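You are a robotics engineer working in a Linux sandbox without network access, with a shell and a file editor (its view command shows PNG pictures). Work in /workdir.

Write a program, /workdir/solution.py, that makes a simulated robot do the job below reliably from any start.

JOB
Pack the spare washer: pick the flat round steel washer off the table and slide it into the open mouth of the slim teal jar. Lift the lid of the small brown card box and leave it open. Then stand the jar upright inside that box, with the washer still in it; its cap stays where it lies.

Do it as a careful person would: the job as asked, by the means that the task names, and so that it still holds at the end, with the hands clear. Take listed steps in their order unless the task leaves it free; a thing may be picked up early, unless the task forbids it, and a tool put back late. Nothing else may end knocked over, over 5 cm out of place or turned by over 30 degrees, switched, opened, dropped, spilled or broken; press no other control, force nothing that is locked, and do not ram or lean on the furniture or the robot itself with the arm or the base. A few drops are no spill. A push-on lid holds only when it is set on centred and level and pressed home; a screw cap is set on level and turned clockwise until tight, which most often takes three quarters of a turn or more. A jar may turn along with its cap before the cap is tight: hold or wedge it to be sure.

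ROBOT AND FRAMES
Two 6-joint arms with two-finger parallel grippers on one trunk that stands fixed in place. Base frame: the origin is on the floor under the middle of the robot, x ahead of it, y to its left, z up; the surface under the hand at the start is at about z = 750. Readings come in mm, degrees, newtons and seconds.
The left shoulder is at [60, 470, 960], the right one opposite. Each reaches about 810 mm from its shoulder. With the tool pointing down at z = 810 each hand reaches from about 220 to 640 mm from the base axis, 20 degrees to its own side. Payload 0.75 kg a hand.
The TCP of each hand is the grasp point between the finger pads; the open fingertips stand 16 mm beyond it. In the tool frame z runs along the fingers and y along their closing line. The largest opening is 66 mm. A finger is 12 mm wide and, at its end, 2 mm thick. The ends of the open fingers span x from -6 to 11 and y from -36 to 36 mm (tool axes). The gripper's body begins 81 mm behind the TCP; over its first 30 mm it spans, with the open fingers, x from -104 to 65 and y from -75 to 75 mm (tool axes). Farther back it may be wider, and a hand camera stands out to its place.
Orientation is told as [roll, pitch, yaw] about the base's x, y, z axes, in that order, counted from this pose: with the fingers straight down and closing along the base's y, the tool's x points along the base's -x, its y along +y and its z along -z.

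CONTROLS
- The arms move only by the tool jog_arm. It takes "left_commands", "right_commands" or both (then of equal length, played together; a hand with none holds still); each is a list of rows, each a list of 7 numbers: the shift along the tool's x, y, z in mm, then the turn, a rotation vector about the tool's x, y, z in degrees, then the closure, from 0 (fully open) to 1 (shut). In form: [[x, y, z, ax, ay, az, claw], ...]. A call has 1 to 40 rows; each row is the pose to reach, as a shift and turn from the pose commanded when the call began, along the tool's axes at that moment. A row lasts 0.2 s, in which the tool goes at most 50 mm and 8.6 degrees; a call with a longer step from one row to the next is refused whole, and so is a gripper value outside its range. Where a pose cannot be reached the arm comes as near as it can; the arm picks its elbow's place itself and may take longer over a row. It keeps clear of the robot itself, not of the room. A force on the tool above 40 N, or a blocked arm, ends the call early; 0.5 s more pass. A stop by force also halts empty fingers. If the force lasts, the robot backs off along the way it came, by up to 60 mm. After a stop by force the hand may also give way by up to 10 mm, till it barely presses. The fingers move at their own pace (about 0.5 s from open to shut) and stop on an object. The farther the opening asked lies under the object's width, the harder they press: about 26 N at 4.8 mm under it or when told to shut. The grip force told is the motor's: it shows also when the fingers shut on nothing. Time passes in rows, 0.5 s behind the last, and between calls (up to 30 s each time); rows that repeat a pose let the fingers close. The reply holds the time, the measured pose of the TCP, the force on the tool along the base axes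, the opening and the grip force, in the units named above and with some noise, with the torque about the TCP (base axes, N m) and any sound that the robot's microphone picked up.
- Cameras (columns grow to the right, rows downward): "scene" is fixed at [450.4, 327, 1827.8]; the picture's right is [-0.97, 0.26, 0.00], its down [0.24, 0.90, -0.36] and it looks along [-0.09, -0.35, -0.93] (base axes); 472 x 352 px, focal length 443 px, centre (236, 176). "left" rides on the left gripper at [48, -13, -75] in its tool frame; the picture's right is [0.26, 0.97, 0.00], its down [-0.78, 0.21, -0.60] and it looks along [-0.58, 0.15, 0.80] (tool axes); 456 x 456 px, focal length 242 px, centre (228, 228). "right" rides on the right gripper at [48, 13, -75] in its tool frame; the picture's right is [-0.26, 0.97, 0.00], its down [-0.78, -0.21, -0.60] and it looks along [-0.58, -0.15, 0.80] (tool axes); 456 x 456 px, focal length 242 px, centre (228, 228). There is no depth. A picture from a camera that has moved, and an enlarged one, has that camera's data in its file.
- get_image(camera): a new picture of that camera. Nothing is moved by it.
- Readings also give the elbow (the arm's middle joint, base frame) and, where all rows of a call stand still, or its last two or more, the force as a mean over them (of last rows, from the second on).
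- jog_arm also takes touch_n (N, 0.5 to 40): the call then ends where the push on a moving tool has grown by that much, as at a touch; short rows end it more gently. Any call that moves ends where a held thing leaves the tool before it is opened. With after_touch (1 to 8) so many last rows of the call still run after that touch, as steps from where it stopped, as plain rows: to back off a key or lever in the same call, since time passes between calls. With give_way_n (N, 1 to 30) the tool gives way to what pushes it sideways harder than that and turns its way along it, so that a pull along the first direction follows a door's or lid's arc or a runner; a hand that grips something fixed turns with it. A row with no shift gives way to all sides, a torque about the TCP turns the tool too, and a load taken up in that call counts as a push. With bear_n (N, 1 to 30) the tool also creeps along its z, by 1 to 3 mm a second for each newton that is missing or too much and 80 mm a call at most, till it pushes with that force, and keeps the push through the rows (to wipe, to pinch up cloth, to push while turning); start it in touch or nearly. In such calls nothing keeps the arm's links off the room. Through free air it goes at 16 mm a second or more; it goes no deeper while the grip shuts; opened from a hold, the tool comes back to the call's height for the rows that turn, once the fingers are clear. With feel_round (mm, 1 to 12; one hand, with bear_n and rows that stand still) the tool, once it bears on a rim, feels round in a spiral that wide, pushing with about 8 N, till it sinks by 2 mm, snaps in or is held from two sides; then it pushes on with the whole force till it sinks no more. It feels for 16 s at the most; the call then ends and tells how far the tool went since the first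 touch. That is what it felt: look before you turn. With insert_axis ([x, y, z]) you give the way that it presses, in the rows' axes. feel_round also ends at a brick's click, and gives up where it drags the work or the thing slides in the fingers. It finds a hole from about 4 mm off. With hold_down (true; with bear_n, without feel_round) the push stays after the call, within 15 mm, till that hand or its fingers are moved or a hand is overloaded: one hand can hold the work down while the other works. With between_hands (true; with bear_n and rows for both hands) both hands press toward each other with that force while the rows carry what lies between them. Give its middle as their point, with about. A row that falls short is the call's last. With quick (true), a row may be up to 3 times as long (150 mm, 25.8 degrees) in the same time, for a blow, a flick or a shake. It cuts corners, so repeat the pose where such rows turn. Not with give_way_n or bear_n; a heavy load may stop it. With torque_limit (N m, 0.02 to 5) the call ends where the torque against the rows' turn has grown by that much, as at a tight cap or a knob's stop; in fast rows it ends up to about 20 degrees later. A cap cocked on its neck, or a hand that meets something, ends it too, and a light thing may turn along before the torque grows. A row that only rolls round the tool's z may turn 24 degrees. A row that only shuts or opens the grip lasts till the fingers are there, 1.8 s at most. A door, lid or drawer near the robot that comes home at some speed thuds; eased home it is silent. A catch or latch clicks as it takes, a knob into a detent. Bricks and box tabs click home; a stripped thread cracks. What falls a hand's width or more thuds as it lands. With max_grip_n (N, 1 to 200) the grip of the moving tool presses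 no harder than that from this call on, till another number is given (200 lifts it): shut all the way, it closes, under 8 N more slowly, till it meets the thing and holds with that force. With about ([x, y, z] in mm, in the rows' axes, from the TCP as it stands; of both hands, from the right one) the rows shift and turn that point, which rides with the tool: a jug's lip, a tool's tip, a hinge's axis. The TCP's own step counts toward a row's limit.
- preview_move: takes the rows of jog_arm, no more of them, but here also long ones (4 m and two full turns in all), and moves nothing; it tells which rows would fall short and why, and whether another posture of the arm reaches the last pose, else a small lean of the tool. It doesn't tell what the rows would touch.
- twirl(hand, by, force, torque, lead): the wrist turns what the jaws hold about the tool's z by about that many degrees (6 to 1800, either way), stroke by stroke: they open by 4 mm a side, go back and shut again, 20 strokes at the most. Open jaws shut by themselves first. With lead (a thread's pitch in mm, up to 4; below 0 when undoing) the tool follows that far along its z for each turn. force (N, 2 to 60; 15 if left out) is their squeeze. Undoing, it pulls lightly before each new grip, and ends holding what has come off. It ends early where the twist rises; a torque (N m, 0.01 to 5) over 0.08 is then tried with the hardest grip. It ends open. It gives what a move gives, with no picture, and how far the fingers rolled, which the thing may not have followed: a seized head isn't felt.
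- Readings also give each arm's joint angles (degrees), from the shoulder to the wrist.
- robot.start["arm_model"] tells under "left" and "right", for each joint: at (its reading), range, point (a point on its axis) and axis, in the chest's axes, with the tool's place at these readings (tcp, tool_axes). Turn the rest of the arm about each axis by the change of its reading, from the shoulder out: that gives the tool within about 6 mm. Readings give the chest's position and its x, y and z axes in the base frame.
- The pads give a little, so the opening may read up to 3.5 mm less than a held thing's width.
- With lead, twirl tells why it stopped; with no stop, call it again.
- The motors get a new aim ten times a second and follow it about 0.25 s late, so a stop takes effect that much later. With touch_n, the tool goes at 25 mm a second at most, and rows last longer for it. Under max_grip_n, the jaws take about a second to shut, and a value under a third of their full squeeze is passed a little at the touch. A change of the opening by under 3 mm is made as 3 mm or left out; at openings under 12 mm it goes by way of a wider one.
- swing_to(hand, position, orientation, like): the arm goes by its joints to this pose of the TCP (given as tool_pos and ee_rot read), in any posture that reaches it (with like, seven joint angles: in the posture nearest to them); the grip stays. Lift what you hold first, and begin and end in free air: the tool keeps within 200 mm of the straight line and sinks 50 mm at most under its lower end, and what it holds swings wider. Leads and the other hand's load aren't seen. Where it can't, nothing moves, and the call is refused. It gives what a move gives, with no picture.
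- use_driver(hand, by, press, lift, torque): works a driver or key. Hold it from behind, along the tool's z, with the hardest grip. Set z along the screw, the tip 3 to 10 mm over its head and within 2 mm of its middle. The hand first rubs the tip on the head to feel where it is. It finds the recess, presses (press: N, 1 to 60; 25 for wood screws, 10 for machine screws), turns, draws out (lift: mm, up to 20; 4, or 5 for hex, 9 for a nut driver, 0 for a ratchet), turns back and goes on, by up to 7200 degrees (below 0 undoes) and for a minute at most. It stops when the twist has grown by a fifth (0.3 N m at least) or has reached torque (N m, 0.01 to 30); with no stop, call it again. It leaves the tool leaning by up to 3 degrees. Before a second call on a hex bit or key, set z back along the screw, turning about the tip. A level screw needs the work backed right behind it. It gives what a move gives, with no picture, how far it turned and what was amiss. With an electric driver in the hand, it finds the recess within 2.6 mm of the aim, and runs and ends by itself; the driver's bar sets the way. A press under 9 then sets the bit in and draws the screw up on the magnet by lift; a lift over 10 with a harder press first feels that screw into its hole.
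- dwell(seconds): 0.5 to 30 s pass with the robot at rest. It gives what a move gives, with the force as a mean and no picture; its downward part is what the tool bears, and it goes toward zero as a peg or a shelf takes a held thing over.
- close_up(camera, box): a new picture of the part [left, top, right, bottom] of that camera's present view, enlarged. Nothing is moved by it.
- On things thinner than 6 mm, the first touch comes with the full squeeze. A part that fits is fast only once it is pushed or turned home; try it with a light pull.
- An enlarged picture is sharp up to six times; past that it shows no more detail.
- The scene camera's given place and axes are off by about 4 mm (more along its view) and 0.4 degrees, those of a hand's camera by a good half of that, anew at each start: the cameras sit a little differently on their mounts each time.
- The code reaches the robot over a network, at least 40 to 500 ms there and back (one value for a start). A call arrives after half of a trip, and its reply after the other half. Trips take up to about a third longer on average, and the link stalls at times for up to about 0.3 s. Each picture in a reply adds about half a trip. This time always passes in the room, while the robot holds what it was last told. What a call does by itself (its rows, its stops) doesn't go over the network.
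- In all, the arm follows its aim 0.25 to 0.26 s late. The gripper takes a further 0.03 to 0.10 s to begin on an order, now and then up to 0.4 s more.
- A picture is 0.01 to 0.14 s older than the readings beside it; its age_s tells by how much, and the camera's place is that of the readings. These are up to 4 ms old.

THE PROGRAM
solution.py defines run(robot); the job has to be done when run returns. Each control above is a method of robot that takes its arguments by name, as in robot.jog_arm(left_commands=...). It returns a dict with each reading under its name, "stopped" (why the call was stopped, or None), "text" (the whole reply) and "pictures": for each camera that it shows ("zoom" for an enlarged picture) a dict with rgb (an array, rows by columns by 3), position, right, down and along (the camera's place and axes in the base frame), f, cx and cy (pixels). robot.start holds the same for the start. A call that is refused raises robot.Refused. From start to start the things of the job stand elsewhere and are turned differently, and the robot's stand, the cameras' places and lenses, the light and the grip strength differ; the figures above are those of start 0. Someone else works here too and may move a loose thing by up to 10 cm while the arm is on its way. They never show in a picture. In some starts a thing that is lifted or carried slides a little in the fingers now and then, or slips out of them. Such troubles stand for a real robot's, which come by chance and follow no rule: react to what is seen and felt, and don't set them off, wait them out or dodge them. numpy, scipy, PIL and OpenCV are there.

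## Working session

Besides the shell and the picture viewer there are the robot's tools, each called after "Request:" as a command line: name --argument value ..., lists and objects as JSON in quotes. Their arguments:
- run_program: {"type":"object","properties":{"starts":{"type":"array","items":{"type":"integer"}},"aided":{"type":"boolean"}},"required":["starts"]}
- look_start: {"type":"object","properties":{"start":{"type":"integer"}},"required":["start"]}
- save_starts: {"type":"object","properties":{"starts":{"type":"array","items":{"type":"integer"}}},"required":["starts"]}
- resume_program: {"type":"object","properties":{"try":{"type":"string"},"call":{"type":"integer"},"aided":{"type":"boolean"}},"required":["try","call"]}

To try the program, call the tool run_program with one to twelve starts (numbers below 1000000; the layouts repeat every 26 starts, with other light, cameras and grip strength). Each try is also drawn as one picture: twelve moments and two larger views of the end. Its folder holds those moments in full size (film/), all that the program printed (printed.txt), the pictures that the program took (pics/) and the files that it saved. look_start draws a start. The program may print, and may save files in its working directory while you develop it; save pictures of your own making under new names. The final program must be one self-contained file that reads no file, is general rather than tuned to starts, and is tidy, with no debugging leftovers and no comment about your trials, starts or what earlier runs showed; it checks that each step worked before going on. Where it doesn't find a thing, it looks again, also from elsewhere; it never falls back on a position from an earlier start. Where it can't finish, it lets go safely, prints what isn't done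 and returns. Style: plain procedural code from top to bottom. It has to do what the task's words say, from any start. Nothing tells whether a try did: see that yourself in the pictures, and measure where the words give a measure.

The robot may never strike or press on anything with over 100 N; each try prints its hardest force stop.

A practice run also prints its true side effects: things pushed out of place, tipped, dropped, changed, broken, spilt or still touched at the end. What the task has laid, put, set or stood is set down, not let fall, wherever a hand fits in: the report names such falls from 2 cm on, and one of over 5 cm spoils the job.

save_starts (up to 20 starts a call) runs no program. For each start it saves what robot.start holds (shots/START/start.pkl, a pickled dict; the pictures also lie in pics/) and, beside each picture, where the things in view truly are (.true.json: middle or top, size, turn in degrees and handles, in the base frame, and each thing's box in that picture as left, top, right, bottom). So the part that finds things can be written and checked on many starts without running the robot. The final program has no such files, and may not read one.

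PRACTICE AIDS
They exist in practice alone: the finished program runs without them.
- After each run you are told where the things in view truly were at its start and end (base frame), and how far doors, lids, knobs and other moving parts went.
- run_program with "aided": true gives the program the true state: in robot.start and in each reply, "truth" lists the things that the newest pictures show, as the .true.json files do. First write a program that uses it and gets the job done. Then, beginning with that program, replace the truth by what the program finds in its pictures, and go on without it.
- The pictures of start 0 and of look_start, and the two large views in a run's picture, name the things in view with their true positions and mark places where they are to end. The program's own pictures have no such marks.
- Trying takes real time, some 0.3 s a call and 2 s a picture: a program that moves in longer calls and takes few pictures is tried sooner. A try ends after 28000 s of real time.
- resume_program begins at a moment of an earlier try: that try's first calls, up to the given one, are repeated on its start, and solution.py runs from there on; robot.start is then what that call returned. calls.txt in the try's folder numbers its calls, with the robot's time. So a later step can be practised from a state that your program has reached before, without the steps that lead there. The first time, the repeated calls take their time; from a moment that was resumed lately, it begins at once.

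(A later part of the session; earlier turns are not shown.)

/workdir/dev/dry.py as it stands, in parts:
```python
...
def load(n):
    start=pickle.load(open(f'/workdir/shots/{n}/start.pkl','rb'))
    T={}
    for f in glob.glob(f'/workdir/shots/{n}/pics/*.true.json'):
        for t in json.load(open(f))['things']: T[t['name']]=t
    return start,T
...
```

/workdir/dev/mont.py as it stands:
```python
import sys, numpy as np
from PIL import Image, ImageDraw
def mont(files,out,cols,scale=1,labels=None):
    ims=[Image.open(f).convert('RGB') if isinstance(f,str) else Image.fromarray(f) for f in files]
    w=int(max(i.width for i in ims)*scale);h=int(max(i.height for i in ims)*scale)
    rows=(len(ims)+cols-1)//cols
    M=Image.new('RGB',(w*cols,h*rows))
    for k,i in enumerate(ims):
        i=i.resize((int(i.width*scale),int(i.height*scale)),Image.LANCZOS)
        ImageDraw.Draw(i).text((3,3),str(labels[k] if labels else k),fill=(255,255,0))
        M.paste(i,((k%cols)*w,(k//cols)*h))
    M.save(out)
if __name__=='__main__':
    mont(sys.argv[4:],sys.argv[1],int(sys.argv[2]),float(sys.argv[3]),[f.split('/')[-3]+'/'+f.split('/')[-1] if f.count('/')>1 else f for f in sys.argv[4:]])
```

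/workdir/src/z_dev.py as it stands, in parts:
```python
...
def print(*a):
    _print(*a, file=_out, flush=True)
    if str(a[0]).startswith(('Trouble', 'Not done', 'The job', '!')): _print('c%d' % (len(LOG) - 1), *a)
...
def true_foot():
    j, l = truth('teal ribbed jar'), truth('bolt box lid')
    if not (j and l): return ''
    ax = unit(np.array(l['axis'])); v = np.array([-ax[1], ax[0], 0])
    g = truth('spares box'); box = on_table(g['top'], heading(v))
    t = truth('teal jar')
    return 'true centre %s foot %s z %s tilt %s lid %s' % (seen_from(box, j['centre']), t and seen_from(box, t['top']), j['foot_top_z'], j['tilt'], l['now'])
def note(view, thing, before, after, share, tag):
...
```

View /tmp/m.png

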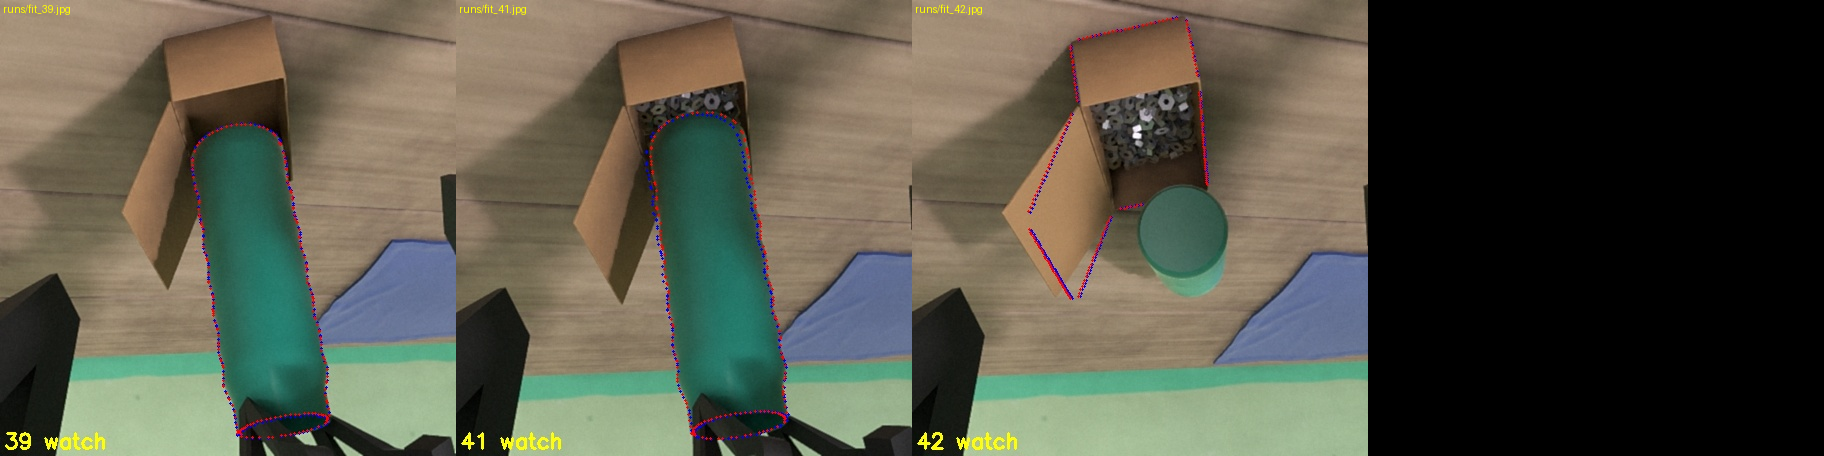

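```bash
cd /workdir && for s in 52 53 54 56 57 59 60 61 63 66 67; do echo "== $s"; grep -E '^   (foot|down|nudge)|^end' runs/022_start$s/dev.txt | tail -n +3 | sed -E 's/eye \[[^]]*\]//; s/ lid .*//; s/true centre/T/; s/ z \[([0-9]*)[^]]*\]/ z \1/; s/([0-9]\.[0-9])[0-9]+/\1/g; s/ +/ /g' | cut -c1-150; done
```

```text
== 52
 foot [ 4.5 0.9 65.7] seen [ 4.1 -3.4 64.1] tilt [0. 0.6] T [ 4. 0.6 162. ] foot [ 3. 0.4 68. ] z 814 tilt 0
 foot [ 1.5 -0.1 59.6] seen [ 1. -3.6 57.5] tilt [-0.2 0.2] T [ 0.1 -1. 155. ] foot [ 1.1 -0.9 62. ] z 808 tilt 0
 foot [ 0.9 -2.6 55.6] seen [ 0.4 -6.4 53.4] tilt [-0.2 0.1] T [ -0.6 -3.1 152. ] foot [-0.7 -2.1 58. ] z 804 tilt 0
 foot [-0.7 -1.6 45.5] seen [-1.3 -5.5 43. ] tilt [ 0.2 -0.1] T [ -0.7 -2.1 141. ] foot [-0.7 -2.1 48. ] z 793 tilt 0
 down 8.0 [-1.1 -1.4 37.5] T [ -0.7 -2.1 133. ] foot [ 1.4 -2.8 40. ] z 785 tilt 1
 down 5.2 [-2.8 -1.1 32.2] T [ -1.7 -2.3 128. ] foot [ 0.4 -3. 35. ] z 780 tilt 1
 down 1.1 [-2.2 0. 31.1] T [ -0.7 -2.1 127. ] foot [ 0.1 -1. 33. ] z 779 tilt 1
 down 5.1 [-0.7 -1.8 25.9] T [ 0.3 -2. 122. ] foot [ 0.4 -3. 28. ] z 774 tilt 1
 down 0.4 [-0.5 -1.7 25.5] T [ 0.4 -3. 121. ] foot [ 1.4 -2.8 28. ] z 773 tilt 1
 down 0.6 [-1.9 -1.6 24.8] T [ -1.7 -2.3 121. ] foot [-0.7 -2.1 27. ] z 773 tilt 0
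end [ 0.4 -6.3 22.6] [ -0.2 -3.6 217.5] 122.2 T [ 0.1 -1. 121. ] foot [ 0.6 -4. 28. ] z 773 tilt 1
== 53
 foot [ 4.5 -4.1 63.5] seen [ 0.6 -15.3 59. ] tilt [-0.6 -0.3] T [ 1.9 -5. 159. ] foot [ 2.9 -5.1 66. ] z 811 tilt 1
 foot [ 0.1 -4.3 58.2] seen [ -3.1 -13.2 54.6] tilt [-0.3 0. ] T [ -1.1 -5. 154. ] foot [-1.1 -5. 61. ] z 807 tilt 0
 foot [-4.7 -0.9 64. ] seen [-7.9 -9.8 60.5] tilt [ 0.9 -0.5] T [ -4. -1.9 160. ] foot [-5. -0.9 67. ] z 812 tilt 1
 nudge 4.6 0.3
 foot [-5.7 -2.1 50.6] seen [ -7.6 -10.7 47.5] tilt [0.4 0.3] T [ -5. -1.9 147. ] foot [-5.1 -2.9 53. ] z 799 tilt 1
 foot [-2.2 -5.8 58.2] seen [ -5.8 -15. 54.6] tilt [-0.8 0.6] T [ -4.1 -4.9 154. ] foot [-3.1 -5.9 61. ] z 806 tilt 1
 foot [-2.4 -6.1 58.2] seen [-10. -8.9 55.7] tilt [-0.8 0.3] T [ -4.1 -4.9 154. ] foot [-3.1 -5.9 61. ] z 806 tilt 1
 foot [ 1.3 -4.3 70.5] seen [-3.3 -5.9 69.3] tilt [ 0.2 -0.1] T [ 0.9 -4. 167. ] foot [-0.1 -4. 73. ] z 819 tilt 1
 foot [ 1.4 -4.4 70.3] seen [ -2. -14.1 66.4] tilt [ 0.3 -0.1] T [ 1.9 -4. 166. ] foot [ 0.9 -4. 73. ] z 818 tilt 1
 foot [-0. -3.5 57.2] seen [ -2.8 -11.6 53.3] tilt [0.2 0.1] T [ -0. -2. 153.] foot [-0.1 -3. 59. ] z 805 tilt 0
 foot [ 0.8 -3.1 51.7] seen [ -1.9 -10.6 47.9] tilt [-0.2 0.2] T [ -0. -1. 148.] foot [-0. -2. 54.] z 800 tilt 0
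 foot [-0.7 -2.8 45.9] seen [ -3.5 -11. 41.9] tilt [0.1 0.1] T [ -1. -2. 142.] foot [-1. -2. 48.] z 794 tilt 0
 down 5.1 [-0.2 -3. 40.8] T [ -0. -2. 137.] foot [-1.1 -3. 43. ] z 789 tilt 0
 down 6.0 [-0.7 -2.4 34.8] T [ -1. -2. 131.] foot [-1. -2. 37.] z 783 tilt 0
 down 4.0 [-0.9 -4.1 30.7] T [ -1.1 -3. 127. ] foot [-1.1 -3. 33. ] z 779 tilt 0
 down 3.4 [-1.3 -1. 27.2] T [ -1. 0. 124.] foot [-1. 0. 30.] z 776 tilt 0
 down 1.9 [-1.4 -1.9 25.3] T [ -1. -1. 121.] foot [-1. -1. 28.] z 774 tilt 0
 down 0.2 [-1.5 -1.9 25. ] T [ -1. -1. 121.] foot [-1. -1. 28.] z 773 tilt 0
end [-2.4 -6.5 21.8] [ -4. -2.9 216.8] 123.6 T [ -2. 1. 122.] foot [-1. -1. 28.] z 773 tilt 1
== 54
 foot [ 2.2 -2.8 67.5] seen [ 0.3 9.8 65.7] tilt [ 1. -0.] T [ 3.7 -1.5 166. ] foot [ 1.9 -0.7 72. ] z 817 tilt 1
 foot [ 0.3 -1.6 60.9] seen [-1.4 8.6 59.1] tilt [ 0.1 -0.4] T [ 0.6 -1.3 159. ] foot [ 0.4 0.9 65. ] z 811 tilt 1
 foot [ 1.2 -0.1 56.4] seen [-0.6 10.5 54.8] tilt [-0.3 -0.3] T [ 0.4 0.9 155. ] foot [ 0.7 1.9 61. ] z 806 tilt 1
 nudge -1.2 1.4
 nudge 1.4 1.1
 nudge 1.1 0.1
 foot [ 1.5 -2.1 41.7] seen [-0.4 9.3 39.4] tilt [-0.2 -0.1] T [ 0.6 -1.3 139. ] foot [ 0.9 -0.4 46. ] z 792 tilt 0
 down 4.6 [ 1.4 -2.7 37. ] T [ 0.6 -1.3 135. ] foot [ 0.6 -1.3 42. ] z 788 tilt 0
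 down 2.6 [ 1.6 -0.2 34.4] T [ 1.3 0.6 133. ] foot [ 1.3 0.6 39. ] z 785 tilt 0
 down 2.8 [ 1.7 -2.1 31.5] T [ 1.5 -1.7 129. ] foot [ 0.6 -1.3 36. ] z 782 tilt 1
 down 3.9 [ 1.5 -2.6 27.5] T [ 1.5 -1.7 125. ] foot [ 0.6 -1.3 32. ] z 778 tilt 0
 down 3.5 [ 1.5 -2. 24. ] T [ 1.5 -1.7 122. ] foot [ 0.6 -1.3 29. ] z 774 tilt 0
 down 0.7 [ 2.9 0.8 23.2] T [ 1.9 -0.7 121. ] foot [ 0.6 -1.3 28. ] z 773 tilt 0
 down 0.5 [ 3. 0.7 22.6] T [ 1.9 -0.7 121. ] foot [ 0.6 -1.3 27. ] z 773 tilt 1
end [-0.8 9.8 20.8] [ 1.1 5.1 215.7] 120.1 T [ 1.3 0.6 121. ] foot [ 1.1 -2.6 28. ] z 773 tilt 2
== 56
 foot [ 4.9 -2.3 66.3] seen [ 5.3 -2.4 65.8] tilt [-0.8 -0. ] T [ 3.1 -5.9 164. ] foot [ 5.1 -4.9 70. ] z 816 tilt 1
 foot [ 1.4 -0.8 62. ] seen [ 1.5 -1.2 61.6] tilt [-0.2 0.1] T [ 0.7 -4.2 159. ] foot [ 1.3 -3.4 66. ] z 811 tilt 0
 foot [-1.3 -0.5 54.7] seen [-1.3 -0.7 54.3] tilt [0.1 0.1] T [ -1.5 -3.8 152. ] foot [-0.9 -3. 59. ] z 804 tilt 0
 nudge 1.2 1.4
 nudge 1.4 1.8
 nudge 1.8 2.2
 nudge 2.2 -2.2
 foot [ 0.2 0.2 41.9] seen [-0.1 1.2 41.3] tilt [-0.2 -0. ] T [ -0.4 -2.2 139. ] foot [-0.4 -2.2 46. ] z 792 tilt 0
 down 3.5 [ 0.9 0.7 38.3] T [ 0.5 -2.8 136. ] foot [ 0.2 -1.4 42. ] z 788 tilt 0
 down 3.7 [ 0.4 0.4 34.6] T [ -0.4 -2.2 132. ] foot [ 0.2 -1.4 39. ] z 784 tilt 0
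 down 3.6 [-0. 0.3 30.9] T [ -0.4 -2.2 128. ] foot [-0.4 -2.2 35. ] z 781 tilt 0
 down 5.7 [-1.2 -0.2 25.2] T [ -0.9 -3. 123. ] foot [-1.2 -1.6 29. ] z 775 tilt 1
 down 1.3 [ 1.2 0.3 23.9] T [ 1. -2. 122.] foot [ 0.2 -1.4 28. ] z 774 tilt 0
 down 0.9 [ 3.4 1.2 22.9] T [ 1. -2. 121.] foot [ 0.8 -0.6 27. ] z 773 tilt 0
end [ 1. 0.5 23.7] [ 2.5 4. 218.6] 122.8 T [ 2.2 -0.4 121. ] foot [ 1. -2. 28.] z 773 tilt 1
== 57
 foot [ 8.9 -2.7 69.6] seen [ 9. -0.7 68.5] tilt [-1.3 0.3] T [ 7.4 -6. 167. ] foot [ 9.3 -6.6 74. ] z 819 tilt 1
 foot [-0.1 -1.4 60.1] seen [-0.6 0.4 59.5] tilt [ 0.1 -0.3] T [ 0.5 -4.4 158. ] foot [-0.5 -4.1 65. ] z 810 tilt 0
 foot [ 0.4 -0.9 55.3] seen [ 0.2 0.2 54.6] tilt [ 0.3 -0.2] T [ 1.4 -4.8 153. ] foot [ 0.5 -4.4 60. ] z 806 tilt 0
 foot [-1.3 -1.5 41.9] seen [-1.6 -0.3 41.2] tilt [0.3 0.2] T [ -0.5 -4.1 140. ] foot [-0.8 -5. 46. ] z 792 tilt 0
 down 4.6 [-1.3 -1.5 37.2] T [ -1.7 -4.7 135. ] foot [-0.8 -5. 42. ] z 788 tilt 0
 down 3.9 [-1.3 -1. 33.2] T [ -1.4 -3.7 131. ] foot [-0.5 -4.1 38. ] z 784 tilt 0
 down 3.8 [ 0.1 -2. 29.3] T [ -0.8 -5. 127. ] foot [ 0.1 -5.4 34. ] z 780 tilt 0
 down 3.5 [-0.9 -1.4 25.8] T [ -1.4 -3.7 124. ] foot [-0.5 -4.1 30. ] z 776 tilt 0
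 down 2.6 [-0.5 -0.6 23.2] T [ -1.4 -3.7 121. ] foot [-0.1 -3.2 28. ] z 774 tilt 0
 down 0.6 [ 1.3 -0.5 22.5] T [ 0.8 -3.5 121. ] foot [ 0.8 -3.5 27. ] z 773 tilt 0
 down 0.5 [ 1.8 0.4 21.9] T [ -0.1 -3.2 120. ] foot [ 0.2 -2.2 27. ] z 772 tilt 0
end [ 0.3 -1.7 22.9] [ 2.3 2. 217.9] 119.4 T [ 1.8 -3.9 121. ] foot [ 0.7 -6.7 28. ] z 773 tilt 1
== 59
 foot [ 4.8 -0.7 65.1] seen [ 7. -5.9 63.6] tilt [-0.9 0.1] T [ 2. -0. 163.] foot [ 5. -1. 69.] z 814 tilt 2
 foot [ 0.4 -1.2 62.3] seen [ 1.8 -5.6 61.8] tilt [ 0.1 -0.2] T [ -1. -2. 160.] foot [-0. -2. 66.] z 812 tilt 1
 foot [-1.4 -3.8 56.5] seen [-0. -7.7 55.4] tilt [0.2 0.5] T [ -2. -3. 154.] foot [-1. -4. 60.] z 806 tilt 1
 nudge 1.4 0.5
 foot [-0.2 -5. 43. ] seen [ 0.8 -8.3 42.7] tilt [0.1 0.1] T [ -1. -4. 140.] foot [-0. -5. 47.] z 792 tilt 1
 down 2.6 [-0.1 -5. 40.4] T [ -1. -4. 138.] foot [-0. -5. 44.] z 790 tilt 1
 down 4.9 [-0.1 -4.5 35.5] T [ -1. -4. 133.] foot [-0. -5. 39.] z 785 tilt 1
 down 5.9 [-0.5 -5.6 29.5] T [ -1. -5. 127.] foot [-0. -5. 33.] z 779 tilt 1
 down 4.0 [-0.2 -3.8 25.4] T [ -2. -4. 123.] foot [-0. -4. 29.] z 775 tilt 1
 down 2.1 [-1.4 -6.2 23.3] T [ -2. -5. 121.] foot [-1. -5. 27.] z 773 tilt 1
 down 0.5 [-2.9 -8.3 22.7] T [ -3. -5. 120.] foot [-1. -5. 27.] z 772 tilt 1
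end [ 0.2 -7.7 23.1] [ 4. -6.8 218.1] 121.1 T [ -0. -4. 121.] foot [-0. -5. 28.] z 773 tilt 1
== 60
 foot [ 1.8 -0.7 66.6] seen [ 1.8 2.3 67.3] tilt [-1.4 -0.1] T [ 0. 0. 164.] foot [ 2.2 -0.4 71. ] z 816 tilt 1
 foot [-1.1 2. 59.7] seen [-1.1 3.6 60.7] tilt [ 0.2 -0.3] T [ -0.6 1.9 158. ] foot [-1.5 1.6 64. ] z 810 tilt 0
 foot [ 1.5 1.5 56. ] seen [ 1.5 2.8 57.2] tilt [0. 0.1] T [ 1.3 2.5 154. ] foot [ 1.6 1.5 61. ] z 806 tilt 0
 nudge -1.4 0.2
 foot [-1. 2.6 42. ] seen [-1.1 5. 42.8] tilt [ 0.2 -0.2] T [ -0.9 2.9 140. ] foot [-0.9 2.9 46. ] z 792 tilt 0
 down 2.9 [-1.4 2.8 39. ] T [ -0.9 2.9 137. ] foot [-0.9 2.9 43. ] z 789 tilt 0
 down 4.9 [-0.9 2.9 34. ] T [ -0.9 2.9 132. ] foot [ 0.1 3.2 38. ] z 784 tilt 1
 down 5.2 [-0.6 2.4 28.7] T [ -0.9 2.9 127. ] foot [ 0.4 2.2 33. ] z 779 tilt 1
 down 4.1 [-0.8 2.5 24.6] T [ -0.9 2.9 123. ] foot [ 0.4 2.2 29. ] z 775 tilt 1
 down 1.3 [-0.3 0.9 23.3] T [ -0.6 1.9 121. ] foot [ 0.7 1.2 28. ] z 773 tilt 1
 down 0.4 [ 1. 0.3 22.8] T [ 0.4 2.2 121. ] foot [ 0.7 1.2 27. ] z 773 tilt 1
end [-0.9 3.3 23.7] [ 0.8 9.5 218.6] 123.6 T [ 0.1 3.2 121. ] foot [-1.2 0.7 28. ] z 773 tilt 2
== 61
 foot [-5. 1.3 66.7] seen [-2.7 -5.2 66.6] tilt [1.5 0.4] T [ -1.5 1.7 164. ] foot [-4.6 1.9 70. ] z 815 tilt 2
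 foot [-0.3 2.8 57.9] seen [ 1. -0.7 58.3] tilt [ 0.2 -0.2] T [ 1.1 2.8 155. ] foot [ 0.2 3.2 61. ] z 807 tilt 0
 foot [ 0.2 1.6 56.3] seen [ 1.9 -2.6 55.1] tilt [-0.2 0.2] T [ 0.8 1.8 152. ] foot [ 0.8 1.8 59. ] z 805 tilt 0
 foot [-1.1 1.5 40.8] seen [ 0.8 -4. 40.7] tilt [ 0.3 -0.1] T [ 0.4 0.9 138. ] foot [-0.5 1.3 44. ] z 790 tilt 0
 down 4.0 [-1.6 0.7 36.8] T [ -0.5 1.3 134. ] foot [-0.9 0.4 40. ] z 786 tilt 0
 down 3.6 [-2. 0.7 33.2] T [ -0.5 1.3 130. ] foot [-0.5 1.3 37. ] z 783 tilt 0
 down 3.7 [-0.9 2.1 29.5] T [ -0.5 1.3 126. ] foot [-0.2 2.2 33. ] z 779 tilt 0
 down 3.4 [-0.1 2.6 26.1] T [ 0.8 1.8 123. ] foot [ 1.1 2.8 29. ] z 775 tilt 0
 down 1.5 [-0.9 1.2 24.5] T [ 0.4 0.9 121. ] foot [ 0.4 0.9 28. ] z 774 tilt 0
 down 1.0 [-2.6 -1.2 23.5] T [ 0. 0. 121.] foot [ 0. 0. 27.] z 773 tilt 0
end [-0.6 -0.6 23.8] [ 0.9 3.7 218.8] 120.6 T [ 0.2 3.2 121. ] foot [-0.5 1.3 28. ] z 773 tilt 1
== 63
 foot [-9.4 2.2 66.2] seen [-7.2 8.4 67.5] tilt [3.5 0.5] T [ -2. 4.6 164. ] foot [-8.3 4. 70. ] z 814 tilt 4
 foot [ 0.2 1.6 60. ] seen [ 1.7 5.3 61.8] tilt [-0.1 0. ] T [ 0.2 1. 159. ] foot [ 0.5 1.9 65. ] z 811 tilt 0
 foot [ 0.5 2.1 56.1] seen [ 1.4 4.5 58.4] tilt [-0.1 -0.2] T [ 0.2 1. 155. ] foot [ 0.5 1.9 61. ] z 807 tilt 0
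 foot [-0.2 0.5 41.7] seen [ 0.3 2.4 43.3] tilt [0.2 0.2] T [ -0.2 -1. 140. ] foot [-0.2 -1. 47. ] z 792 tilt 0
 down 4.3 [-1.9 0.5 37.3] T [ -1.2 -0.7 136. ] foot [-1.2 -0.7 42. ] z 788 tilt 0
 down 3.6 [ 0.2 0.5 33.7] T [ 0.5 -2.2 132. ] foot [ 0.5 -2.2 39. ] z 785 tilt 0
 down 5.4 [ 0.2 1.3 28.3] T [ -0.2 -1. 127. ] foot [-0.2 -1. 33. ] z 779 tilt 0
 down 3.9 [-0.1 1.6 24.3] T [ -0.2 -1. 123. ] foot [-0.2 -1. 30. ] z 775 tilt 0
 down 2.0 [ 2.7 0.8 22.3] T [ 0.5 -2.2 121. ] foot [ 0.5 -2.2 28. ] z 774 tilt 0
 down 0.2 [ 4.1 -1.3 22.1] T [ 1.3 -3.4 121. ] foot [ 1.3 -3.4 27. ] z 773 tilt 0
end [ 2.8 3.2 23.4] [ 2.1 2.2 218.4] 122.4 T [ 1.9 -0.5 121. ] foot [ 0.5 -2.2 28. ] z 773 tilt 1
== 66
 foot [ 0.5 -1.2 66.9] seen [ 0.1 0.7 68.3] tilt [-1. -0.6] T [ -0. -2.8 166. ] foot [ 0.7 -2.1 72. ] z 818 tilt 1
 foot [-3.9 -1.6 56.5] seen [-3.9 -0.8 58.1] tilt [0.7 0.1] T [ -1.5 -2.8 155. ] foot [-3.6 -3.5 62. ] z 807 tilt 1
 foot [-1.4 -2.5 54.2] seen [-1.5 -0.9 55.7] tilt [0.7 0.3] T [ -0. -2.8 153. ] foot [-0.8 -3.5 60. ] z 805 tilt 1
 nudge 1.4 0.6
 foot [ 1.8 -2. 43. ] seen [ 0.6 1.3 44.1] tilt [0.1 0. ] T [ 2.1 -2.2 142. ] foot [ 0.7 -2.1 48. ] z 794 tilt 1
 down 2.7 [ 2.5 -1.3 40.2] T [ 2.1 -2.2 139. ] foot [ 1.4 -1.4 46. ] z 791 tilt 1
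 down 3.3 [ 2.8 -0.8 36.8] T [ 1.4 -1.4 136. ] foot [ 0.7 -0.7 42. ] z 788 tilt 1
 down 3.5 [ 2.5 -1.1 33.3] T [ 1.4 -1.4 132. ] foot [ 0.7 -0.7 39. ] z 784 tilt 1
 down 4.9 [ 1.4 -2.7 28.4] T [ 0.7 -2.1 127. ] foot [-0. -1.4 34. ] z 779 tilt 1
 down 4.3 [ 1.9 -1.5 24. ] T [ 1.4 -1.4 123. ] foot [ 0.7 -0.7 30. ] z 775 tilt 1
 down 1.7 [ 3. -3.9 22.2] T [ 1.4 -2.8 121. ] foot [ 1.4 -2.8 28. ] z 773 tilt 0
 down 0.4 [ 4.2 -3.5 21.7] T [ 2.1 -2.2 121. ] foot [ 0.7 -2.1 27. ] z 773 tilt 1
end [ 0.4 -1.2 23.6] [ 1. 1.9 218.5] 124.7 T [ 0.7 -2.1 121. ] foot [ 0.7 -3.5 28. ] z 773 tilt 1
== 67
 down 3.4 [-229.2 -70.6 21.4] T [237.2 70.8 120. ] foot [ -0.9 125.2 30. ] z 770 tilt 4
 down 7.8 [-228.1 -70. 13.5] T [236.4 70.1 113. ] foot [ -0.9 125.2 30. ] z 763 tilt 4
 down 3.3 [-228.7 -70.6 10.1] T [236.4 70.1 109. ] foot [ -0.9 125.2 30. ] z 759 tilt 4
 down 4.1 [-227.9 -71.8 6. ] T [235.8 70.9 105. ] foot [ -0.9 125.2 30. ] z 754 tilt 4
 down 3.9 [-227.4 -71. 2.1] T [235.8 70.9 101. ] foot [ -0.9 125.2 30. ] z 751 tilt 4
 down 1.8 [-228.1 -73. 0.2] T [236.6 71.5 99. ] foot [ -0.9 125.2 30. ] z 749 tilt 4
 down -0.1 [-228.7 -75.6 0.4] T [236. 72.3 99. ] foot [ -0.9 125.2 30. ] z 749 tilt 3
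 foot [139.2 36.5 26.3] seen [139.2 36.5 29.2] tilt [-1.8 -0.5] T [138.8 34.8 125. ] foot [139.6 35.4 31. ] z 777 tilt 1
 foot [ 9.7 -4.4 65.5] seen [ 3.2 -3.2 67.8] tilt [-1.1 0.5] T [ 6.1 -2.7 165. ] foot [ 5.4 -3.3 71. ] z 816 tilt 1
 foot [ 5.4 -3.7 65.2] seen [ 2.1 -9.5 64.7] tilt [0. 0.3] T [ 6.1 -2.7 164. ] foot [ 4.6 -4. 71. ] z 816 tilt 1
 foot [ 1. -4.8 59.7] seen [ -2.1 -10.4 59.6] tilt [-0.1 0.3] T [ 1. -4.4 158. ] foot [-0.5 -5.6 65. ] z 810 tilt 1
 foot [-0.4 -4.5 53.8] seen [-2.5 -8.3 54.7] tilt [0. 0.1] T [ 0.4 -3.6 152. ] foot [-0.4 -4.2 59. ] z 804 tilt 1
 foot [ 1. -4.1 42.4] seen [-0.2 -6.5 44. ] tilt [-0.2 -0. ] T [ 1.8 -3.7 141. ] foot [ 0.4 -3.6 48. ] z 793 tilt 1
 down 4.3 [ 1.3 -3.9 38.1] T [ 1.8 -3.7 137. ] foot [ 1. -4.4 44. ] z 789 tilt 1
 down 4.1 [ 1.2 -5. 33.9] T [ 2.4 -4.5 133. ] foot [ 1. -4.4 40. ] z 785 tilt 1
 down 3.2 [ 1.2 -2.7 30.6] T [ 1.9 -2.3 130. ] foot [ 1.1 -2.9 36. ] z 782 tilt 1
 down 3.4 [ 0.8 -3.6 27.1] T [ 2.6 -3.1 126. ] foot [ 0.4 -3.6 33. ] z 778 tilt 1
 down 4.3 [ 1.3 -3.2 22.7] T [ 2.6 -3.1 122. ] foot [ 0.4 -3.6 29. ] z 774 tilt 1
 down 0.8 [ 0.7 -2.5 21.8] T [ 2.6 -3.1 121. ] foot [ 1.1 -2.9 28. ] z 773 tilt 1
 down 0.0 [-0.2 -1.7 21.7] T [ 1.9 -2.3 121. ] foot [-0.3 -2.8 27. ] z 773 tilt 1
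end [-0.9 -8.3 23.6] [ -1.4 -2.3 218.5] 122.8 T [ 1.1 -2.9 121. ] foot [ 0.2 -5. 28. ] z 773 tilt 1
```

```bash
cd /workdir && for s in 52 53 66; do echo "== $s"; sed -n '1,/shut on washer 2/p' runs/022_start$s/dev.txt | grep -v error | cut -c1-170 | tail -n +3| head -48; done; python3 - <<'E'
import pickle,numpy as np
np.set_printoptions(precision=1,suppress=True,linewidth=200)
for s in (52,53,66,67):
    L=pickle.load(open(f'/workdir/runs/022_start{s}/log.pkl','rb'))['log']
    last=None
    for i,(n,k,r) in enumerate(L[:45]):
        w=[t['centre'] for t in r.get('truth') or [] if t['name']=='washer']
        if w and w!=last: print(s,i,n,w,r.get('right_tool_pos')); last=w
E
```

```text
== 52
 2 c9 search scene washer 1.0 [-0.5 -0.7 -0.2] [ 0. -0. -0.]
chosen ['right', 0, 0, 0] 1.5
 3 c11 fix right washer 1.0 [ -0.2 -10.   -2.8] [-1.  -0.5  0. ]
      settle right [ -1.8  -8.5 -61.4] -> [ 1.8 -2.   0.2] [-0.3 -0.5  0.2]
 4 c13 fix right washer 1.0 [ 1.2 -2.   1.2] [ 0.2 -0.6  0. ]
      settle right [  1.9  -3.4 -37.5] -> [ 0.9  1.6 -0.6] [ 0.1 -0.3  0.5]
      settle right [ 0.9  1.6 -0.6] -> [0.3 0.5 0.1] [-0.3 -0.   0.5]
 5 c17 fix right washer 0.0 [0. 0. 0.] [0. 0. 0.]
Trouble: the washer is not where it was seen
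 6 c22 search scene jar 0.9 [-5.5 -1.1  0. ] [ 0.1 -0.1  0. ]
 7 c24 search scene washer 1.0 [-0.1 -0.4 -0.2] [ 0. -0.  0.]
chosen ['right', 0, 0, 0] 1.5
 8 c26 fix right washer 1.0 [ 0.2  2.5 -0.5] [-0.1  0.  -0. ]
      settle right [ -1.6   5.8 -63.2] -> [ 0.4 -2.   1.2] [ 0.1  0.3 -0.2]
 9 c28 fix right washer 1.0 [ 0.5 -1.8  0.3] [ 0.2 -0.4  0. ]
      settle right [  0.3  -3.6 -38. ] -> [-0.  -0.8  0.4] [0.1 0.  0.1]
10 c31 fix right washer 1.0 [ 1.1 -0.6  0.8] [0.4 0.2 0. ]
11 c33 fix right washer 1.0 [ 0.4 -0.2 -0.1] [0.5 0.1 0. ]
washer miss [0.6 1.9 0.7]
shut on washer 22.4
== 53
 2 c9 search scene washer 1.0 [-0.4  0.8 -0.1] [ 0.  0. -0.]
chosen ['right', 0, 15, 0] 1.41
 3 c11 fix right washer 1.0 [-14.4  -3.   -2.3] [-0.8  1.7  0. ]
      settle right [ -9.2   1.5 -54.6] -> [-0.4 -0.8  0.4] [-0.3  0.4  0.1]
 4 c13 fix right washer 1.0 [ 2.2 -8.8  0.5] [-0.2  0.   0. ]
      settle right [  2.3  -9.1 -36.1] -> [ 0.4 -1.3  0.3] [ 0.1 -0.1  0.1]
 5 c16 fix right washer 0.0 [0. 0. 0.] [0. 0. 0.]
Trouble: the washer is not where it was seen
 6 c21 search scene jar 1.0 [7.8 0.8 0.6] [ 0.1 -0.5 -0. ]
 7 c23 search scene washer 1.0 [-0.2  0.5 -0.1] [ 0.  0. -0.]
chosen ['right', 0, 5, 0] 1.14
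 8 c25 fix right washer 1.0 [-2.  10.5  1. ] [ 0.5 -0.1 -0. ]
      settle right [  1.2  11.1 -54.6] -> [0.  0.9 0.8] [ 0.  -0.3  0.2]
 9 c27 fix right washer 1.0 [ 0.4 -0.7  0.4] [-0.4  0.3  0. ]
      settle right [  1.   -0.6 -37.2] -> [-1.1 -1.   0. ] [-0.2  0.5 -0.3]
      settle right [-1.1 -1.   0. ] -> [2.8 1.2 4. ] [ 0.4 -0.4 -0.6]
      settle right [2.8 1.2 4. ] -> [1.8 0.3 3.5] [ 0.5 -0.5 -0.6]
      settle right [1.8 0.3 3.5] -> [0.5 0.  1.7] [ 0.5 -0.5 -0.6]
10 c33 fix right washer 1.0 [0.3 0.  0.7] [0.2 0.2 0. ]
11 c35 fix right washer 1.0 [ 0.   0.  -0.2] [ 0.1 -0.2  0. ]
washer miss [ 0.9 -0.7  0.7]
shut on washer 22.6
== 66
 2 c10 search scene washer 1.0 [-0.7  0.3 -0.3] [ 0. -0. -0.]
chosen ['right', 40, 35, 0] 1.42
 3 c12 fix right washer 1.0 [2.9 6.8 3. ] [ 0.9  0.6 -0. ]
      settle right [  3.5   5.7 -57.1] -> [1.5 2.2 1.2] [ 0.3 -0.2 -0.1]
 4 c14 fix right washer 1.0 [-0.1 -0.6 -0.9] [-0.   0.1 -0. ]
      settle right [  0.4   1.3 -39.2] -> [-1.2 -0.   0.3] [ 0.2 -0.   0.2]
 5 c17 fix right washer 1.0 [0.2 0.5 0.3] [ 0.2 -0.  -0. ]
 6 c19 fix right washer 1.0 [-0.1 -0.1 -0.4] [-0.2  0.1  0. ]
washer miss [ 0.3 -1.9  1.7]
! stopped: stopped in row 1 (right hand): the force on the tool passed its limit at 59 N (the reading
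shut on washer 33.5
Trouble: the fingers did not catch the washer
 7 c26 search scene jar 0.83 [ 0.9 -2.8 -0.1] [0.2 0.  0. ]
 8 c28 search scene washer 1.0 [-0.5  1.  -0.3] [ 0. -0.  0.]
chosen ['right', 20, 35, 0] 1.12
 9 c30 fix right washer 1.0 [-0.5  0.2 -0. ] [-0.3 -0.1  0. ]
      settle right [ -2.7   1.9 -62.4] -> [-0.5  0.9 -0.4] [ 0.1 -0.1  0. ]
10 c32 fix right washer 1.0 [-0.  -1.   0.1] [ 0.1  0.1 -0. ]
      settle right [ -1.5  -0.6 -39.8] -> [-0.6 -0.2 -0.4] [0.1 0.2 0.2]
11 c35 fix right washer 0.97 [0.8 0.4 0.2] [ 0.2  0.1 -0. ]
12 c37 fix right washer 1.0 [ 0.3  0.2 -0.4] [-0.3  0.1 -0. ]
washer miss [-0.2 -1.9  1.8]
! stopped: stopped in row 1 (right hand): the force on the tool passed its limit at 50 N (the reading
shut on washer 32.9
Trouble: the fingers did not catch the washer
13 c44 search scene jar 0.86 [ 0.9 -2.8 -0.2] [0.2 0.  0. ]
14 c46 search scene washer 1.0 [-0.1  0.9 -0.3] [ 0. -0.  0.]
chosen ['right', 20, 35, 0] 1.21
15 c48 fix right washer 1.0 [-1.3  0.3 -0.2] [-0.3  0.1  0. ]
      settle right [ -2.2   1.4 -63.6] -> [-0.7 -0.4 -1.1] [-0.3  0.5 -0.1]
16 c50 fix right washer 0.99 [ 0.2 -1.1  0.7] [ 0.3 -0.2 -0. ]
      settle right [  0.2  -0.2 -38.5] -> [-0.2  0.2  0.4] [0.2 0.2 0.2]
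17 c53 fix right washer 1.0 [ 0.3  0.  -0.2] [ 0.1  0.  -0. ]
18 c55 fix right washer 1.0 [ 0.4  0.3 -0.3] [ 0.  0. -0.]
washer miss [-0.7 -1.   1.5]
shut on washer 22.2
52 0 start [[277.0, -200.0, 751.0]] [300.5, -470.1, 1157.8]
52 15 jog_arm [[330.0, -121.0, 751.0]] [278.0, -199.5, 774.9]
52 34 jog_arm [[324.0, -116.0, 751.0]] [328.0, -113.9, 765.7]
52 35 jog_arm [[328.0, -124.0, 777.0]] [331.6, -121.2, 791.1]
52 36 jog_arm [[358.0, 168.0, 999.0]] [355.4, 161.2, 1011.0]
52 37 close_up [[358.0, 169.0, 999.0]] None
52 38 jog_arm [[357.0, 174.0, 971.0]] [355.3, 166.3, 982.3]
52 39 close_up [[357.0, 174.0, 970.0]] None
52 40 jog_arm [[357.0, 173.0, 946.0]] [354.6, 164.8, 957.5]
52 41 jog_arm [[356.0, 176.0, 755.0]] [354.8, 165.1, 956.0]
53 0 start [[555.0, -142.0, 751.0]] [300.4, -469.7, 1157.5]
53 12 jog_arm [[556.0, -147.0, 751.0]] [557.3, -144.3, 814.2]
53 13 close_up [[559.0, -162.0, 751.0]] None
53 14 jog_arm [[567.0, -200.0, 751.0]] [556.9, -144.5, 811.1]
53 36 jog_arm [[566.0, -198.0, 751.0]] [571.3, -199.8, 766.4]
53 37 jog_arm [[568.0, -200.0, 783.0]] [572.9, -201.9, 798.4]
53 38 jog_arm [[445.0, 76.0, 1007.0]] [445.5, 64.4, 1017.6]
53 39 close_up [[445.0, 76.0, 1008.0]] None
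53 40 jog_arm [[449.0, 70.0, 966.0]] [449.6, 59.4, 976.8]
53 42 jog_arm [[447.0, 72.0, 942.0]] [447.1, 60.4, 952.3]
53 43 jog_arm [[448.0, 75.0, 755.0]] [447.1, 60.5, 952.2]
66 0 start [[368.0, -142.0, 751.0]] [281.2, -69.7, 1130.6]
66 20 jog_arm [[368.0, -139.0, 751.0]] [369.9, -142.4, 770.7]
66 38 jog_arm [[367.0, -137.0, 751.0]] [369.2, -140.2, 770.6]
67 0 start [[502.0, -281.0, 751.0]] [282.8, -66.0, 1130.3]
67 21 jog_arm [[500.0, -283.0, 778.0]] [503.9, -282.2, 792.7]
67 22 jog_arm [[505.0, -178.0, 751.0]] [495.2, -156.4, 953.1]
67 39 jog_arm [[504.0, -174.0, 751.0]] [506.8, -173.5, 767.2]
67 40 jog_arm [[506.0, -180.0, 779.0]] [508.6, -179.1, 794.8]
67 41 jog_arm [[393.0, -3.0, 1005.0]] [393.5, -8.6, 1022.1]
67 43 jog_arm [[396.0, -6.0, 976.0]] [396.3, -10.7, 993.0]
67 44 jog_arm [[394.0, -5.0, 973.0]] [394.3, -10.1, 989.6]
```

```bash
cd /workdir && sed -n '/shut on jar/,/Trouble/p' runs/022_start67/dev.txt | head -8 | cut -c1-200; ls runs/022_start67/fit_3*; python3 dev/mont.py /tmp/m.png 4 1 runs/022_start67/fit_3[2-5].jpg runs/022_start66/fit_0[5-8].jpg
```

```text
shut on jar 55.0
29 c84 watch box 0.71 [ 7.8 -3.5 -8. ] [-0.5 -1.8 -2.3] 121.1
30 c84 watch jar 0.96 [ 3.8  1.3 -5.7] [-0.3  1.4 -0. ]
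        error right box [6.1 2.6 0.8] [-1.3  0.1  2.3] tool [-1.5  1.2 -1.9] d 277 [ 55.  34.  67.  14.  35. -24.]
   foot [  17.  -122.9   21.4] seen [  17.3 -123.    15.1] tilt [ 1.1 -1.5] eye [-230.3  -49.9  247.3] true centre [ -8.2 123.2 121. ] foot [ -7.  121.6  27. ] z [773.0, 969.0] tilt 1 lid -0.0
31 c87 watch box 0.7 [ 0.4  0.2 -1.1] [-0.3 -0.3 -0.1] 121.3
32 c87 watch jar 0.96 [-4.2 -3.7 -1. ] [-0.6  1.5 -0. ]
        error right box [7.1 1.2 1.5] [-1.   0.4  2.4] tool [-1.8  1.  -1.7] d 276 [ 55.  34.  67.  14.  35. -23.]
runs/022_start67/fit_30.jpg
runs/022_start67/fit_31.jpg
runs/022_start67/fit_32.jpg
runs/022_start67/fit_33.jpg
runs/022_start67/fit_34.jpg
runs/022_start67/fit_35.jpg
runs/022_start67/fit_36.jpg
runs/022_start67/fit_37.jpg
runs/022_start67/fit_38.jpg
runs/022_start67/fit_39.jpg
```

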